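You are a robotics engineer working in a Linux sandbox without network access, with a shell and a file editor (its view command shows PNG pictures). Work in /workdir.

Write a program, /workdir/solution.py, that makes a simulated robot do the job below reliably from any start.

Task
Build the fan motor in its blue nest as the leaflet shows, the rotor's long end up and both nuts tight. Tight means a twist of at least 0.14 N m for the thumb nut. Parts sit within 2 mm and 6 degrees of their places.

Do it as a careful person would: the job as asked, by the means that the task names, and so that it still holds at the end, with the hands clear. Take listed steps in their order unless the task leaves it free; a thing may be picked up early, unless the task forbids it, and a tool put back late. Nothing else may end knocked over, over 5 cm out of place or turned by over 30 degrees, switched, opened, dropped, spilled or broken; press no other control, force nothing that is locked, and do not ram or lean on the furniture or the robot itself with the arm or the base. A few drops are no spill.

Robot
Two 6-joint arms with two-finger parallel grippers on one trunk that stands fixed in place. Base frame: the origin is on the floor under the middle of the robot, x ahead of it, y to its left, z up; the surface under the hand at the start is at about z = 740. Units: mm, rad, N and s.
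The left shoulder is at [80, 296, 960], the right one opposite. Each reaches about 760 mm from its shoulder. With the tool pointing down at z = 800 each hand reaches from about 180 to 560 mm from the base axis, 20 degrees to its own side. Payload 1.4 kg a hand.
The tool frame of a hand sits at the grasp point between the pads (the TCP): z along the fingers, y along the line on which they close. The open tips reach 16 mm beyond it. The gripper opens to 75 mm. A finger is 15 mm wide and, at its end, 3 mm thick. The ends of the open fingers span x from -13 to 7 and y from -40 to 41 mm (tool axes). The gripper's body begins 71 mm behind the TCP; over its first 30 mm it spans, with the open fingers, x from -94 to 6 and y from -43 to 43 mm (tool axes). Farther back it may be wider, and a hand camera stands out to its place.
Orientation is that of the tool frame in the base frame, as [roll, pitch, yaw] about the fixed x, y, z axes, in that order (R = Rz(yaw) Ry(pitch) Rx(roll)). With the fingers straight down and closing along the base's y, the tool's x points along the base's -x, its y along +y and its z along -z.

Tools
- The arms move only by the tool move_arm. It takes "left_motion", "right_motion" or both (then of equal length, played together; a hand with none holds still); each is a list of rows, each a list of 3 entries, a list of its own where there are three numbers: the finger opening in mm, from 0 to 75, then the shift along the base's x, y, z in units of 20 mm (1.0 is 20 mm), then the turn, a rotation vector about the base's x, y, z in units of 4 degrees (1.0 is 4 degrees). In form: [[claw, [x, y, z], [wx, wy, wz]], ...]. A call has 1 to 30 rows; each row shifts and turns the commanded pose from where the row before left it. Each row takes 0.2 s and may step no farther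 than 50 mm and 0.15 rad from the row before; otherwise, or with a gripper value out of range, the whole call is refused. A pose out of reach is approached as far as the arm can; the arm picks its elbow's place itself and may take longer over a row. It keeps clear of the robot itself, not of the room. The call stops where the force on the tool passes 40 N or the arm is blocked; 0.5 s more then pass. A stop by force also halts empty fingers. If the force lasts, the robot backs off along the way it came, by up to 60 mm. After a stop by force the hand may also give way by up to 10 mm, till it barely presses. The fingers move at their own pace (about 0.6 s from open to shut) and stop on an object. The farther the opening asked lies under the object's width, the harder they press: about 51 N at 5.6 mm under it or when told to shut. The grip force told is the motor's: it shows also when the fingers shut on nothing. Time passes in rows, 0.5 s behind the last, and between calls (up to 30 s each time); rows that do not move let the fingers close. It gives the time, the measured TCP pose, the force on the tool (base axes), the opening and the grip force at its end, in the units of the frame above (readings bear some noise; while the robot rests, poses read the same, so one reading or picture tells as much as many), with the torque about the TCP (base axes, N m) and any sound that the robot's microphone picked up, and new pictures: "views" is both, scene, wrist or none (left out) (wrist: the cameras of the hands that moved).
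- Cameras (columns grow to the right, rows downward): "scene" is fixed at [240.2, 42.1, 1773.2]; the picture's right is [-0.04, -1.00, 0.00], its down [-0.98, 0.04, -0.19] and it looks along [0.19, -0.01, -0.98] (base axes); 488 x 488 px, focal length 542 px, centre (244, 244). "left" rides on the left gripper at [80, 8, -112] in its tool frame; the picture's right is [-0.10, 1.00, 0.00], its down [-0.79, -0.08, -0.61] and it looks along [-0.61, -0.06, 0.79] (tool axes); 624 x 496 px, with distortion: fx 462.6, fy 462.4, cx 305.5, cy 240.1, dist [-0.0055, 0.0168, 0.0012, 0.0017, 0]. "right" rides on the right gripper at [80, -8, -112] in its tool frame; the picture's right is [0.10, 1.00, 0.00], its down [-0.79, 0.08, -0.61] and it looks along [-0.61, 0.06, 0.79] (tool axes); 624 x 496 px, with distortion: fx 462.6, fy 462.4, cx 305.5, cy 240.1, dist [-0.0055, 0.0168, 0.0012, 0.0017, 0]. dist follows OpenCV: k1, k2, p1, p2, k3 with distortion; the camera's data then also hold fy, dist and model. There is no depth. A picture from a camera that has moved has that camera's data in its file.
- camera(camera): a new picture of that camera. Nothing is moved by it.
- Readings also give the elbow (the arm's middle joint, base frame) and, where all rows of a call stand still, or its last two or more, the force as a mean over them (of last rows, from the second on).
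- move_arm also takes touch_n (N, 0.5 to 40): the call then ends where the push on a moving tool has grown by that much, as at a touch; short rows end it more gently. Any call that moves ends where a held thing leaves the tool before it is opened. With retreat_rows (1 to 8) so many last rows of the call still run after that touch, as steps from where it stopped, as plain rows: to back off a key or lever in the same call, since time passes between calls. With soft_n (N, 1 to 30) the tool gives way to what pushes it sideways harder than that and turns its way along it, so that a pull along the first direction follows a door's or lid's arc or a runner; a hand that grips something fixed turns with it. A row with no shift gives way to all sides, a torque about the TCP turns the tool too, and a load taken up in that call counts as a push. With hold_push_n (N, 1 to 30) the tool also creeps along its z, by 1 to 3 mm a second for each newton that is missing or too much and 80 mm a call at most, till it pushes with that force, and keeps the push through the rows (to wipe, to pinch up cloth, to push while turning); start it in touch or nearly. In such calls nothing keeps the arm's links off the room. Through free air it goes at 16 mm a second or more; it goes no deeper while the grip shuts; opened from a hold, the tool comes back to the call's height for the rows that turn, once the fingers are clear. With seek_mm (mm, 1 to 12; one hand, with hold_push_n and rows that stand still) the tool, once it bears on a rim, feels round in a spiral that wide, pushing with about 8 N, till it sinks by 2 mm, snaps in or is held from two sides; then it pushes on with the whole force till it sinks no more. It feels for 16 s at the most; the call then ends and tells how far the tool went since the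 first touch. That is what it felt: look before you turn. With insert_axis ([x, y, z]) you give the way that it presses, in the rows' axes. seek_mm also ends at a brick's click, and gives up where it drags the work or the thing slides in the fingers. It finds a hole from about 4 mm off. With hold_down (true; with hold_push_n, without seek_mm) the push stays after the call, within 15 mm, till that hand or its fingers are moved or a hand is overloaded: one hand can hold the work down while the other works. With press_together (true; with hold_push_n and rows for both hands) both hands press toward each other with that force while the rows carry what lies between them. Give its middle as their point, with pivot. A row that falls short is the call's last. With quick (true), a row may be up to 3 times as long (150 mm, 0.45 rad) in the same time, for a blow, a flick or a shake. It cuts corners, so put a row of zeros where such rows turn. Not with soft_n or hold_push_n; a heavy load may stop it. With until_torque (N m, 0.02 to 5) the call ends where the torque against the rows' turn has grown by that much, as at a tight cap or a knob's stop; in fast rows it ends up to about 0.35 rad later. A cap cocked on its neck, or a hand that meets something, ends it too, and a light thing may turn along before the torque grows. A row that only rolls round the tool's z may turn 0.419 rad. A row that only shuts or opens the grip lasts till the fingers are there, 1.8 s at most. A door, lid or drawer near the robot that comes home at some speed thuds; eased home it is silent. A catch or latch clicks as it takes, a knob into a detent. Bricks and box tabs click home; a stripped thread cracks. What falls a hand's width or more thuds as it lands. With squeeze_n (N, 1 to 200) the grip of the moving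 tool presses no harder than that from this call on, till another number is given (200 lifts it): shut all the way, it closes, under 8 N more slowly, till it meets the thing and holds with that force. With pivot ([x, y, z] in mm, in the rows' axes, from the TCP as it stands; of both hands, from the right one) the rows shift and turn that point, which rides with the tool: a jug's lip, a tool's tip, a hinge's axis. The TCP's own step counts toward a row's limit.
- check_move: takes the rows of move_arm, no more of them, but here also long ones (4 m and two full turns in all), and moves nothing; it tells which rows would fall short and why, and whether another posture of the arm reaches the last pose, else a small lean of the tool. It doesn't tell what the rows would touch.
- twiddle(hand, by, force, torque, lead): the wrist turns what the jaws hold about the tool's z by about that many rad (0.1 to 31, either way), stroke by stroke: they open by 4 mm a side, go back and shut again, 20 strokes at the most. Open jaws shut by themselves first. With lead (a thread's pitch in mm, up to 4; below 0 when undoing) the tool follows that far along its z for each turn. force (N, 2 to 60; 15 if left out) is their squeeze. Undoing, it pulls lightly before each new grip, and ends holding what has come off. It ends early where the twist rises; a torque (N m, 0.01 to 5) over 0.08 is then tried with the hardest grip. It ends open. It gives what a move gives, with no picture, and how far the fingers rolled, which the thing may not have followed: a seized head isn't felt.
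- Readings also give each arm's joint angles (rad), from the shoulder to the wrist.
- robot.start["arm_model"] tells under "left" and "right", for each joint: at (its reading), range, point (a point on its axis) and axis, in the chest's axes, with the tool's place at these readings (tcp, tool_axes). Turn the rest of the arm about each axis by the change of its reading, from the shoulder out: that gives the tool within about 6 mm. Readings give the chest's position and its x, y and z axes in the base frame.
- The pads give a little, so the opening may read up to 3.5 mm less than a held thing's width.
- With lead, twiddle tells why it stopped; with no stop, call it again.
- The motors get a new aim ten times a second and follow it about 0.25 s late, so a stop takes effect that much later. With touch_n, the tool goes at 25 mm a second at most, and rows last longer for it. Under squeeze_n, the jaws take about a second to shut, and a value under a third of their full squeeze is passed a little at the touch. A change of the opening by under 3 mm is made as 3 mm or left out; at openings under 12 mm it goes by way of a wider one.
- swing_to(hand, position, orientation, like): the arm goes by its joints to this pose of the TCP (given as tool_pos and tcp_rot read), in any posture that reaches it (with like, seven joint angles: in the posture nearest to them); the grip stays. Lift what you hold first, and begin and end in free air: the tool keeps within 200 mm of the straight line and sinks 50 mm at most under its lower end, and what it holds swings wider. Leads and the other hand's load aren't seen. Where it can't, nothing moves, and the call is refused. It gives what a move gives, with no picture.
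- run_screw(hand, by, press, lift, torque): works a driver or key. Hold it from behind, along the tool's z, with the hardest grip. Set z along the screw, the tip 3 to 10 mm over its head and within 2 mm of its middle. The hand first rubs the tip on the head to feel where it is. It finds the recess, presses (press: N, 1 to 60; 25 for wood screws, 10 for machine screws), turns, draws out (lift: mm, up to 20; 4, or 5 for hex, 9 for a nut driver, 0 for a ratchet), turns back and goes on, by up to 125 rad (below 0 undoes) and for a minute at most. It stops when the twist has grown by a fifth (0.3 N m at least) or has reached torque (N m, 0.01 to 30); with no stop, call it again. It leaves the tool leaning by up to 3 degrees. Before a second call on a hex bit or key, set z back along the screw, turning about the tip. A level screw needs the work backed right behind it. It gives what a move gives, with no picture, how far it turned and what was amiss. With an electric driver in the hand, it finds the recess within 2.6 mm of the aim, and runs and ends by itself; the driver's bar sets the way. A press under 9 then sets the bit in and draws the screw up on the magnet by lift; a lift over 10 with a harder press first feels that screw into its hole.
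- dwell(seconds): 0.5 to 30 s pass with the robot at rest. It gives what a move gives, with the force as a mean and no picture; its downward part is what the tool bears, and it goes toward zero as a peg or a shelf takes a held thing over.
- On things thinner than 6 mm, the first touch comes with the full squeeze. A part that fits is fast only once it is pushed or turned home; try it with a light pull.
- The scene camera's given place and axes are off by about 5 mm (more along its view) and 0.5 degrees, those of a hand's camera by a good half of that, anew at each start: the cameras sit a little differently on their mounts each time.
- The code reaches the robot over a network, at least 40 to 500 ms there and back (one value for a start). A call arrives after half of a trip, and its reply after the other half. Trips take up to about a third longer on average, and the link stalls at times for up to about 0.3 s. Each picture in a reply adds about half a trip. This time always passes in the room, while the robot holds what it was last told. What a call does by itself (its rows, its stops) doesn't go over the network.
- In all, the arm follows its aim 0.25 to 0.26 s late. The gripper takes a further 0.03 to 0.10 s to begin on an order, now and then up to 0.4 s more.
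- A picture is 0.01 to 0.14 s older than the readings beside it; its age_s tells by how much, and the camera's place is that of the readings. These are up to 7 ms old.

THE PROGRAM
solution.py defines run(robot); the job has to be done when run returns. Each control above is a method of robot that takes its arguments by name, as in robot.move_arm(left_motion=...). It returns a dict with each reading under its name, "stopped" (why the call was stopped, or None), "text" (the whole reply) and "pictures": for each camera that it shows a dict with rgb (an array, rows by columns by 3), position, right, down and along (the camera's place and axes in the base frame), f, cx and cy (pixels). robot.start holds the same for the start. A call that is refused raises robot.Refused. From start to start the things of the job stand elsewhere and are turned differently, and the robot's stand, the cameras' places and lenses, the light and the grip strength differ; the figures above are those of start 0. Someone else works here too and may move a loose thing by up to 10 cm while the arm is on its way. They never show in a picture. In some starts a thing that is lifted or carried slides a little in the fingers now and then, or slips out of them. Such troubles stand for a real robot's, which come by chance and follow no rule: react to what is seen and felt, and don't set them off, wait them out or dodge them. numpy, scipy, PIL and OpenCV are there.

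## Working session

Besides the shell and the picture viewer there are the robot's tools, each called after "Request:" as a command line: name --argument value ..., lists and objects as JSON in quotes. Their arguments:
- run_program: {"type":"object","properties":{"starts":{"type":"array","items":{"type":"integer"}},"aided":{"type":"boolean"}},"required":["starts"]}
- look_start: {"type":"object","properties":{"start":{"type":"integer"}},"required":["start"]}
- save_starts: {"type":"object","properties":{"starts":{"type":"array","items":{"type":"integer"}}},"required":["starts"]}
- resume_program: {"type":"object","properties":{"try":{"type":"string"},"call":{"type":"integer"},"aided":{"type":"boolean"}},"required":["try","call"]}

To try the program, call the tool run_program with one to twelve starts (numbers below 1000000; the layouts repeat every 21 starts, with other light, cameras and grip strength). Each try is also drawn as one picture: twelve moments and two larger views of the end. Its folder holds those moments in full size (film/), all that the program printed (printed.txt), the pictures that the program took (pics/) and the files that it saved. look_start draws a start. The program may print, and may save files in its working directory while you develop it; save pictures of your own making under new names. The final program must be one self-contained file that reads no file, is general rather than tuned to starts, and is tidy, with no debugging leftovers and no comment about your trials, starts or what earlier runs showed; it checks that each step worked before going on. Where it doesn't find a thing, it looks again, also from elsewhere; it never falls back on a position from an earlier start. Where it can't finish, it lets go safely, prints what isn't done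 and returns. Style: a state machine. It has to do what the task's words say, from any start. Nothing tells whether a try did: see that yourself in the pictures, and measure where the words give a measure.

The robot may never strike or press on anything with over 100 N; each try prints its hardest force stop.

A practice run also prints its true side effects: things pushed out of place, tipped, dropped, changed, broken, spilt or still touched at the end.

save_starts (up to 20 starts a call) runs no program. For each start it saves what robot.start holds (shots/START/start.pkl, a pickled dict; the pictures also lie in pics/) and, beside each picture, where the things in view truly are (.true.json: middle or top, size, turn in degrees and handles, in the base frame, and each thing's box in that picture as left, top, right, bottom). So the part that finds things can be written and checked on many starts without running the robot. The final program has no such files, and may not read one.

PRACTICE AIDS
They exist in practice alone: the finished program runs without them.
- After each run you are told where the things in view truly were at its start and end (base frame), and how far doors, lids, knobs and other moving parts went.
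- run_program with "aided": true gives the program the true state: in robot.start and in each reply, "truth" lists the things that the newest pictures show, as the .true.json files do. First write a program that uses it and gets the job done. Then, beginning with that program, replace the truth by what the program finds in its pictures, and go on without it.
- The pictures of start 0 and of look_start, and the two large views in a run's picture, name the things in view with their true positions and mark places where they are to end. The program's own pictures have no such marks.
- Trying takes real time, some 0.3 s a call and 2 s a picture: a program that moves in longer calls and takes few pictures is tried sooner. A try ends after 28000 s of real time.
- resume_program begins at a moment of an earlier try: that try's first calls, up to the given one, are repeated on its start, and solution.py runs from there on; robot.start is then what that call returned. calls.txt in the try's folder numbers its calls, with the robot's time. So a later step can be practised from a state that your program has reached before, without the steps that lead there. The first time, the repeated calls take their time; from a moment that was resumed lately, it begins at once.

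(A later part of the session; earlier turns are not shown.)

View /workdir/tmp/a.png

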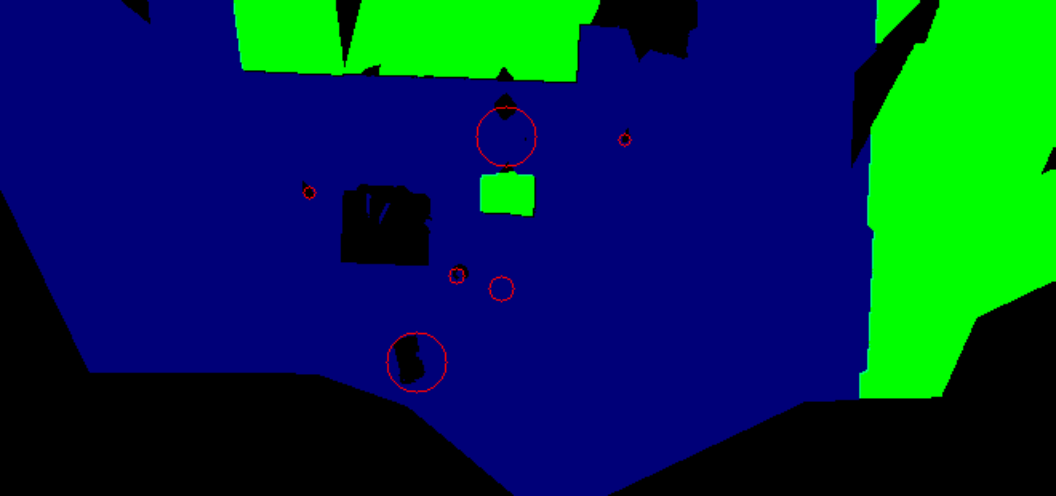

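```bash
cd /workdir && wc -l src/*.py && cat src/z_main.py
```

```text
   259 src/a_geom.py
   265 src/b_shapes.py
   149 src/c_view.py
    59 src/d_arm.py
   405 src/e_hand.py
   185 src/f_survey.py
   217 src/g_site.py
   555 src/z_main.py
  2094 total


# ---------------------------------------------------------------------------------------------
# The job, as a state machine
# ---------------------------------------------------------------------------------------------

PARKING = {"left": 30, "right": 0}  # headings (degrees) at which an idle arm waits
SCANS = ({"left": (6, -14, -34), "right": (22, 0)},
         {"left": (16, -4, -24, -44), "right": (44, 32, 11)})
CALIBRATION = ((0, 0, 340), (28, 8, 290), (-28, 8, 290), (0, -11, 300), (0, 17, 280))  # swing, tilt, distance
SLIDE = 0.4  # a load that bears on something slides outward by about this (mm)
NEAR = 1.5  # a load this near to a height has reached it (mm)
LIGHT, GENTLE, HARD = 2.0, 5.0, 33.0  # pushes (N)
PECKS, RUBS = 7, 3
PITCH = 0.8  # of the studs' thread (mm)
LAST_TURNS = 2.4  # a nut this near to its seat is turned with the hardest grip (mm)
STOP_TWIST, TIGHT = 0.25, 0.2  # N m, with a margin over the 0.14 that is asked for
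TROUBLES = 9  # in one step, before giving up


class State(enum.Enum):
    FIND_NEST = enum.auto()
    CALIBRATE = enum.auto()
    SURVEY = enum.auto()
    PICK = enum.auto()
    SET_DOWN = enum.auto()
    INSERT = enum.auto()
    RELEASE = enum.auto()
    CHECK = enum.auto()
    PRESS = enum.auto()
    RUN_DOWN = enum.auto()
    TIGHTEN = enum.auto()
    NEXT_STEP = enum.auto()
    RECOVER = enum.auto()
    FINISH = enum.auto()
    GIVE_UP = enum.auto()
    END = enum.auto()


class Job:
    """Each state is the method of its name, which returns the next state or raises Trouble."""

    def __init__(self, robot):
        self.robot = robot
        self.hands = [Hand(robot, name) for name in ("left", "right")]
        self.hand = self.hands[0]
        self.site = self.plan = self.strokes = self.seen = None
        self.calibrated = False
        self.steps = list(STEPS)
        self.counts = collections.Counter()
        self.trouble = ""

    def run(self, state=State.FIND_NEST):
        while state is not State.END:
            enter(self, state)  #D
            try:
                self.counts[state] += 1
                state = getattr(self, state.name.lower())()
            except (Trouble, self.robot.Refused) as trouble:
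                trace("\nTROUBLE", state.name, trouble)  #D
                self.trouble = str(trouble)
                state = State.RECOVER if self.counts[State.RECOVER] < TROUBLES else State.GIVE_UP

    @property
    def step(self):
        return self.steps[0]

    # ----- getting about

    def park(self, hand):
        joints = hand.lookout(PARKING[hand.name] * DEG, 280)
        if np.abs(joints - hand.joints).max() > 0.05:
            self.leave(hand, joints)

    def leave(self, hand, joints, **options):
        """Goes to readings high above the bench."""
        hand.follow([*(self.site.route(hand, hand.model(joints)[0])[:1] if self.site else []), joints], **options)

    def use(self, hand):
        if hand is not self.hand:
            self.park(self.hand)
        self.hand = hand
        return hand

    def travel(self, target, **options):
        self.hand.follow(self.site.route(self.hand, target), **options)

    def rise(self):
        """Takes the fingers straight up, out from among the studs and parts."""
        hand = self.hand
        height = BENCH + self.site.top() + 6 - apply(hand.place, gripper_points(hand.opening))[:, 2].min()
        if height > 3:
            hand.follow([hand.nearest(shifted(hand.place, height * UP))], pace=12)

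    # ----- finding the way round

    def find_nest(self):
        for hand in self.hands:
            hand.find_mount()
            self.park(hand)
        nest = next((place for place in map(blue_patch, self.wide_views()) if place is not None), None)
        if nest is None:
            raise Trouble("the blue nest is not to be seen")
        self.site = Site(self.hands, nest)
        return State.CALIBRATE

    def wide_views(self):
        yield View(self.robot.camera(camera="scene")["pictures"]["scene"])
        for scan, hand in itertools.product(SCANS, self.hands):
            for heading in scan[hand.name]:
                self.use(hand).follow([hand.lookout(heading * DEG, 300)], look=True)
                yield hand.view()

    def calibrate(self):
        """Each hand looks at the nest from several sides and so learns where it truly is."""
        site, whole = self.site, NEST.joined(REAR)
        for hand in self.hands:
            self.use(hand)
            bearing, distance = hand.bearing_of(site.nest[:3, 3])
            tilt, found = np.clip((distance - 480) / 4.5, 12, 28) * DEG, 0
            for swing, more, away in CALIBRATION:
                target = hand.sight(site.nest[:3, 3] + 10 * UP, bearing + swing * DEG, tilt + more * DEG, away)
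                hand.follow([hand.nearest(shifted(target, UP * max(0, BENCH + 150 - target[2, 3])))], look=True)
                view = hand.view()
                start = view.locate(whole, site.nest, 28, [hand.body()])[0] if found else self.first_sight(view)
                fit = hand.measure(view, whole, site.nest, start=start, spreads=WIDE)
                trace("  cal", hand.name, round(fit.agreement, 2), fit.step * D6)  #D
                if fit.good(0.7):
                    hand.learn(fit, view)
                    found += 1
            if found < 3:
                raise Trouble(f"the {hand.name} hand does not see the nest well")
        self.calibrated = True
        return State.SURVEY

    def first_sight(self, view):
        """The nest in a picture of a hand that is not calibrated. The first hand settles how it is turned."""
        site, others, patch = self.site, [self.hand.body()], blue_patch(view)
        if patch is None:
            return view.locate(NEST, site.nest, 66, others)[0]
        guesses = [upright(view.eye + (patch[:3, 3] - view.eye) * scale, yaw_of(patch) + yaw * DEG)
                   for scale in (0.93, 1, 1.07) for yaw in (-7, 0, 7, 83, 90, 97)]
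        found = view.search(NEST, guesses, 18, others)[0]
        if self.hand is self.hands[0]:
            site.nest = site.home = site.stack = upright(site.nest[:3, 3], wrap(yaw_of(found), math.pi))
        return upright(found[:3, 3], yaw_of(site.nest) + wrap(yaw_of(found) - yaw_of(site.nest), math.pi))

    def survey(self):
        """Charts the bench anew, as things may have been moved, and plans the next move of a part."""
        site, kind = self.site, self.step.kind
        kinds = [step.kind for step in self.steps]
        chart = Chart(site.nest, site.bodies(), [other for other in KINDS if other in kinds])
        for scan, claw, radius in zip(SCANS, (4, OPEN), (280, 340)):
            for hand in (self.hand, site.other(self.hand)):
                other = site.other(self.use(hand))
                for heading in scan[hand.name]:
                    self.leave(hand, hand.lookout(heading * DEG, radius), claw=claw, look=True)
                    chart.add(hand.view(), hand.body(), other.spheres(other.joints))
            if len(chart.of_kind(kind)) >= kinds.count(kind):
                break
        site.chart = chart
        trace("  chart", [(p.kind.name, *p.foot[:2].round().tolist()) for p in chart.parts])  #D
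        if not chart.of_kind(kind):
            raise Trouble(f"no {kind.name} stands on the bench")
        self.park(self.hand)
        self.plan = site.plan(self.step, may_relay=self.counts[State.SET_DOWN] < 2)
        if self.plan is None:
            raise Trouble(f"no hand can bring the {kind.name} to its place")
        p = self.plan  #D
        trace("  plan", p.hand.name, round(p.cost, 1), p.part.foot, np.array([p.tilt, p.take, p.give]) / DEG, p.spot)  #D
        return State.PICK

    # ----- moving a part

    def pick(self):
        plan, hand = self.plan, self.use(self.plan.hand)
        kind, back = plan.part.kind, -level(plan.take)
        hand.attend(plan.part.place, uncertainty([6, 6, 0.1], [0.05, 0.05, 2 if kind.square else 0.01]))

        def grasp():
            turned = wrap(yaw_of(hand.subject) - plan.take, 90 * DEG) if kind.square else 0
            return kind.grasp(hand.subject[:3, 3], plan.take + turned, plan.tilt)

        def look(reach):
            view, others = hand.view(), self.site.bodies(stout=True)
            start = view.locate(kind.shape, hand.subject, reach, [hand.body(), *others])[0]
            fit = hand.measure(view, kind.shape, None, others, start=start, spreads=WIDE)
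            trace("  see", round(fit.agreement, 2), fit.step * D6, "miss", difference(hand.place, grasp()) * D6)  #D
            if not fit.good(0.62 if reach > 10 else 0.5):
                raise Trouble(f"the {kind.name} is no longer where it was")
            hand.learn(fit, view)

        self.travel(shifted(grasp(), 45 * UP + 20 * back), claw=OPEN, look=True)
        look(50)
        hand.go(shifted(grasp(), (26 if kind.square else 14) * UP + 3 * back), pace=16, claw=kind.claw, look=True)
        look(12)
        hand.go(shifted(grasp(), 3 * UP), pace=6, look=True)
        look(6)
        for attempt in range(4):
            tolerance = (0.9 if kind.hold < 5 else 1.5) + 0.25 * attempt
            if np.abs(difference(hand.place, grasp())[:3]).max() < tolerance:
                break
            hand.settle(grasp(), 0.8 * tolerance)
            look(4)
        else:
            raise Trouble(f"the fingers do not get round the {kind.name}")
        hand.grip(0, squeeze_n=HARDEST)
        self.take_up(kind, hand.subject)
        self.site.chart.parts = [part for part in self.site.chart.parts if part is not plan.part]
        return State.INSERT if plan.spot is None else State.SET_DOWN

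    def take_up(self, kind, place):
        """Lifts what the fingers have shut on a little, and makes sure of it."""
        hand = self.hand
        load = Load(hand, kind, place)
        trace("  closed", hand.opening, load.held[:3, 3])  #D
        if not load.is_there():
            raise Trouble(f"the fingers missed the {kind.name}")
        load.held[1, 3] = 0
        hand.load, hand.weight = load, kind.weight
        hand.go(shifted(hand.place, 22 * UP), pace=8, look=True)
        load.check(hand.view(), self.site.bodies(stout=True))
        trace(" at", load.held[:3, 3])  #D

    def holding(self, foot, square_to=None):
        """The tool's pose at which the load stands upright at `foot`, with the planned heading."""
        load = self.hand.load
        yaw = yaw_of(load.place) + self.plan.give - heading_of(self.hand.place)
        if square_to is not None and load.kind.square:
            yaw += wrap(yaw_of(square_to) - yaw, 90 * DEG)
        return upright(foot, yaw) @ inverse(load.held)

    def set_down(self):
        """Stands the load on a bare spot, to be taken anew from there."""
        hand, spot = self.hand, self.plan.spot
        self.travel(self.holding(spot + 25 * UP), look=True)
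        hand.load.check(hand.view())
        hand.go(self.holding(spot + 6 * UP), pace=5)
        for depth in (0, 5, 10, 15):
            hand.go(self.holding(spot - depth * UP), pace=1.5, free=False)
            if hand.load.place[2, 3] > BENCH - depth + 5:
                break
        self.let_go(40)
        return State.SURVEY

    def let_go(self, rise):
        hand, kind = self.hand, self.hand.load.kind
        hand.weight = 0.0
        hand.ease()
        hand.load = None
        hand.grip(kind.release_claw())
        hand.go(shifted(hand.place, rise * UP), pace=10)

    # ----- fitting a part

    def offset(self):
        """Where the load's foot is: its distance from the line of its seat, and its height."""
        foot = apply(inverse(self.site.seat(self.step, 0)), self.hand.load.place[:3, 3])
        return float(np.linalg.norm(foot[:2])), float(foot[2])

    def in_line(self, height, aside=0.0):
        return self.holding(self.site.seat(self.step, height)[:3, 3] + aside, self.site.stack)

    def move_load(self, *heights, aside=0.0, look=True, **options):
        hand = self.hand
        route = [hand.fine(self.in_line(height, aside), hand.load.place[:3, 3]) for height in heights]
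        hand.follow(route, look=look, **options)
        if look:
            self.site.observe(hand)
        trace(" ->", np.array(heights), (difference(hand.place, self.in_line(0))[3:] / DEG).round(1),  #D
              apply(inverse(self.site.seat(self.step, 0)), hand.load.place[:3, 3]).round(1), hand.push[2] or "")  #D
        return self.offset()

    def insert(self):
        hand, site, step = self.hand, self.site, self.step
        site.attend(hand)
        self.travel(self.in_line(site.top() + HOVER + 3), look=True)
        site.observe(hand)
        trace(" hover", self.offset())  #D
        self.descend(step.gates[0] + 3)
        for gate in step.gates:
            self.drive(gate + 3, GENTLE)
            self.pass_gate(gate, step.force if gate == step.gates[-1] else GENTLE)
        self.drive(step.rest, step.force)
        return State.RELEASE

    def descend(self, goal):
        """Brings the load down in line through free air, looking on the way."""
        for _ in range(6):
            height = self.offset()[1]
            if height < goal + 2:
                return
            self.move_load(max(height - 28, goal + 7 * (height > goal + 16)), pace=7)
        raise Trouble(f"something holds the {self.step.name} up")

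    def pass_gate(self, gate, most):
        """Sets the load on the rim and rubs it into line until it goes in; later tries feel round about."""
        step, hand = self.step, self.hand
        shallow = step.rest > gate - step.through
        inward = -SLIDE * level(hand.bearing_of(self.site.stack[:3, 3])[0])
        for peck in range(PECKS):
            if self.offset()[1] < gate - step.through:
                return
            aside, tolerance = 0.8 * level(2.4 * peck) * (peck > 1), 0.8 + 0.1 * peck
            if peck:
                hand.ease()
                self.move_load(gate + 7, aside=aside + inward, pace=3, look=False)
                self.move_load(gate + 3, aside=aside + inward, pace=2)
            off, height = self.move_load(gate + 1, gate - 3.5, aside=aside + inward, pace=1.5, free=False)
            for _ in range(RUBS):
                if height > gate - step.through and (off > tolerance or height > gate + 0.5):
                    hand.push = -LIGHT * UP
                    off, height = self.move_load(height - 0.5, aside=aside, pace=1, free=False)
            in_mouth = height < gate - 0.7 or off < tolerance and height < gate + 0.5
            if in_mouth and (shallow or self.drive(gate - step.through - NEAR, most, LIGHT)):
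                return
        raise Trouble(f"the {step.name} does not go in")

    def drive(self, goal, most, force=0.0):
        """Lowers the load where it is guided, with the push that a tight fit needs. Tells whether it got there."""
        hand, height = self.hand, self.offset()[1]
        force = max(force, -hand.push[2])
        while height > goal + NEAR and force <= most:
            hand.push, stride = -force * UP, 3 if force > 1.5 else 10
            target = max(goal - 1.5, height - stride)
            before, height = height, self.move_load(target, pace=stride / 3.5, free=False)[1]
            force = max(0.0, force + (2 if before - height < 1 else 0.3 * (height - target)))
        return height <= goal + NEAR

    def push_down(self, joints, force):
        """Presses down from these readings with a force that rises slowly, and takes it off again."""
        hand, aims = self.hand, []
        for push in np.r_[np.linspace(-hand.push[2], force, 4 + int(force / 2.5))[1:], force, force]:
            hand.push = -push * UP
            aims.append(hand.aim_for(joints, 0))
        hand.play(aims, hand.claw)
        trace("  pushed", force, hand.reply[hand.name + "_ft_force"])  #D
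        hand.ease()

    def release(self):
        hand, step = self.hand, self.step
        if step.kind is not NUT:
            hand.weight = 0.0
            self.push_down(hand.joints, min(HARD, 5 - hand.push[2]))
        self.let_go(max(10.0, self.site.top() + 8 - self.offset()[1] - step.kind.hold))
        return State.CHECK

    def find_on_stack(self, view, heights):
        """The step's part on the stack, at about one of the given heights, or None."""
        site, kind = self.site, self.step.kind
        others, spread = [self.hand.body(), *site.bodies()], uncertainty([0.5, 0.5, 2], [1, 1, 1] if kind.square else [4, 4, 1])
        fits = [view.fit(kind.shape, site.seat(self.step, height), spread, others) for height in heights]
        fit = max(fits, key=lambda found: found.agreement)
        trace(" on stack", round(fit.agreement, 2), fit.count, difference(fit.place, site.seat(self.step, 0)) * D6)  #D
        return fit.place if fit.good(0.62) else None

    def check(self):
        """Looks whether the part is home, and decides what it still needs."""
        hand, site, step = self.hand, self.site, self.step
        self.rise()
        site.attend(hand)
        foot = site.seat(step, step.seat + step.kind.face)[:3, 3]
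        bearing, distance = hand.bearing_of(foot)
        target = hand.sight(foot, bearing, np.clip((distance - 440) / 5, 10, 30) * DEG, 190)
        self.travel(shifted(target, UP * max(0, BENCH + OVER_ALL + 18 - target[2, 3])), claw=OPEN, look=True)
        view = site.observe(hand, [(step.kind.shape, site.seat(step, step.rest))], kept=0.3)
        self.seen = self.find_on_stack(view, np.arange(step.seat, step.gates[0] + 3, 2.5))
        if self.seen is None:
            return State.SURVEY
        foot = apply(inverse(site.seat(step, 0)), self.seen[:3, 3])
        if step.kind is NUT and foot[2] < step.gates[0] - step.through:
            return State.NEXT_STEP if self.counts["tight"] and foot[2] < step.seat + LAST_TURNS else State.RUN_DOWN
        pressed = self.counts[State.PRESS]
        if (pressed or step.rest == step.seat) and foot[2] < step.seat + (1.9 if pressed else 1.2):
            return State.NEXT_STEP
        if pressed < 4:
            return State.PRESS
        raise Trouble(f"the {step.name} does not go home")

    def press(self):
        """Presses the part home with the fingertips."""
        hand, site, step, plan = self.hand, self.site, self.step, self.plan
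        relative = inverse(site.stack) @ self.seen

        def above(height):
            return pressing(apply(site.stack @ relative, step.kind.face * UP) + height * UP, plan.give, plan.tilt)

        clear = max(20.0, site.top() + 12 - relative[2, 3] - step.kind.face)
        self.travel(above(clear + 4), claw=step.span + 14)
        for height, claw in ((14, step.span + 14), (4, step.span)):
            hand.follow([hand.fine(above(height), site.stack[:3, 3])], pace=height, claw=claw, look=True)
            site.observe(hand, [(step.kind.shape, site.stack @ relative)])
            trace(" press", difference(hand.place, above(0)) * D6)  #D
        hand.settle(above(2), 1.3)
        trace(" press", difference(hand.place, above(0)) * D6)  #D
        joints = hand.fine(above(0), site.stack[:3, 3])
        hand.follow([joints], pace=1.5, free=False)
        self.push_down(joints, min(HARD, 24 + 4 * self.counts[State.PRESS]))
        hand.go(above(10), pace=5)
        hand.go(above(clear), pace=12, claw=step.span + 14)
        return State.CHECK

    # ----- nuts

    def at_nut(self, heading):
        return turning(self.seen[:3, 3], heading, self.strokes.tilt)

    def strokes_for(self, way):
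        """How many strokes take the nut this far down its thread."""
        return math.ceil(way / PITCH * 2 * math.pi / np.ptp(self.strokes.headings))

    def arc(self, headings):
        route, joints = [], self.hand.joints
        for heading in headings:
            joints = self.hand.joints_for(self.at_nut(heading), joints)[0]
            route.append(joints)
        return route

    def see_nut(self):
        """Measures the nut's height on its stud."""
        height = apply(inverse(self.site.stack), self.seen[:3, 3])[2]
        view = self.site.observe(self.hand, [(NUT.shape, self.seen)])
        place = self.find_on_stack(view, [height])
        if place is None:
            raise Trouble("the nut does not show on its stud")
        height = apply(inverse(self.site.stack), place[:3, 3])[2]
        self.seen = self.site.seat(self.step, height)
        trace("  yaw", [t["yaw"] for t in self.robot.truth or [] if t["name"] == "thumb nut" and t["centre"][2] > 800], end="")  #D
        return height

    def grip_nut(self, squeeze):
        hand = self.hand
        hand.settle(self.at_nut(self.strokes.headings[0]), 1.6)
        trace("  nut miss", difference(hand.place, self.at_nut(self.strokes.headings[0]))[:3])  #D
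        hand.grip(0, squeeze_n=squeeze)
        if abs(hand.opening - NUT.width + 1) > 3.5:
            raise Trouble("the fingers missed the nut")

    def turn_back(self):
        """Lets the nut go, swings back to the beginning of a stroke and tells the nut's height."""
        hand, headings = self.hand, self.strokes.headings
        hand.ease()
        hand.grip(NUT_CLAW)
        back = [heading for heading in headings[:0:-1] if heading > heading_of(hand.place)]
        hand.follow(self.arc([*back, headings[0]]), look=True)
        return self.see_nut()

    def run_down(self):
        """Starts the nut on its thread and turns it most of the way down, with a light grip."""
        site, step = self.site, self.step
        self.counts["tight"] = 0
        self.park(self.hand)
        self.strokes = site.strokes(step)
        if self.strokes is None:
            raise Trouble("no hand can turn the nut")
        hand, headings = self.use(self.strokes.hand), self.strokes.headings
        trace("  strokes", hand.name, np.array([self.strokes[1], headings[0], headings[-1]]) / DEG)  #D
        site.attend(hand)
        middle = headings[len(headings) // 2]
        self.travel(shifted(self.at_nut(middle), 38 * UP), claw=NUT_CLAW, look=True)
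        self.see_nut()
        hand.go(shifted(self.at_nut(middle), 12 * UP), pace=10, look=True)
        self.see_nut()
        hand.go(self.at_nut(middle), pace=4)
        hand.follow(self.arc([heading for heading in headings if heading < middle]), look=True)
        self.see_nut()
        heights, patience = [self.turn_back()], self.strokes_for(1.4)
        while heights[-1] > step.seat + LAST_TURNS:
            if len(heights) > patience and heights[-1 - patience] - heights[-1] < 0.3:
                raise Trouble("the nut does not run down")
            self.grip_nut(14)
            hand.push = -1.0 * UP * (heights[-1] > step.rest - 0.6)
            hand.follow(self.arc(headings[1:]), pace=32, free=False)
            trace("  turned", hand.opening, round(hand.twist(self.seen[:3, 3]), 2), difference(hand.place, self.at_nut(headings[-1])) * D6)  #D
            heights.append(self.turn_back())
        return State.TIGHTEN

    def feel_twist(self):
        """Turns a little way in steps, and tells the twist that is read once the play is taken up."""
        twists = []
        for joints in self.arc(self.strokes.headings[0] - np.array([6, 10, 14, 18]) * DEG):
            self.hand.follow([joints], pace=14, free=False)
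            twists.append(self.hand.twist(self.seen[:3, 3]))
        trace("  felt", np.array(twists))  #D
        return float(np.mean(twists[1:]))

    def tighten(self):
        """Turns on until the twist stops the hand, and measures it against that of the empty hand."""
        hand, idle, stopped = self.hand, self.feel_twist(), False
        for _ in range(self.strokes_for(LAST_TURNS + 2) + 3):
            self.turn_back()
            self.grip_nut(HARDEST)
            if not stopped:
                hand.follow(self.arc(self.strokes.headings[1:]), pace=28, free=False, until_torque=STOP_TWIST)
            elif self.feel_twist() - idle > TIGHT:
                break
            stopped = bool(hand.reply["stopped"])
        else:
            raise Trouble("the nut does not come tight")
        self.counts["tight"] = 1
        hand.ease()
        hand.grip(NUT_CLAW)
        return State.CHECK

    # ----- between the steps

    def next_step(self):
        step = self.steps.pop(0)
        self.site.built = self.site.built.joined(step.kind.shape, (*step.centre, step.seat))
        self.counts.clear()
        return State.SURVEY if self.steps else State.FINISH

    def recover(self):
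        """Gets the hand clear, and takes up the step again from what is then seen."""
        hand = self.hand
        hand.ease()
        if not self.calibrated:
            return State.FIND_NEST
        if hand.load and hand.load.is_there():
            off, height = self.offset()
            if off < 3 and height < self.step.gates[-1] - self.step.through:
                return State.RELEASE
            hand.go(shifted(hand.place, 8 * UP), pace=4)
            if self.counts[State.INSERT] % 2 and self.plan.spot is None:
                return State.INSERT
            spot = self.site.free_spot(hand, hand, self.plan.part, self.plan.tilt)
            if spot is None:
                return State.INSERT
            self.plan.give, self.plan.spot = spot
            return State.SET_DOWN
        hand.load, hand.weight = None, 0.0
        if hand.claw == 0:
            hand.grip(min(OPEN, hand.opening + 6), squeeze_n=HARDEST)
        return State.CHECK

    def finish(self):
        for hand in self.hands:
            self.park(hand)
        print("The motor is built and both nuts are tight.")
        return State.END

    def give_up(self):
        print(f"Not done: {', '.join(step.name for step in self.steps)}. Last trouble: {self.trouble}.")
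        for hand in self.hands:
            try:
                if hand.load:
                    self.let_go(20)
                self.park(hand)
            except (Trouble, self.robot.Refused) as trouble:
                print(f"The {hand.name} hand stays where it is: {trouble}.")
        return State.END


def run(robot):
    Job(robot).run()
```

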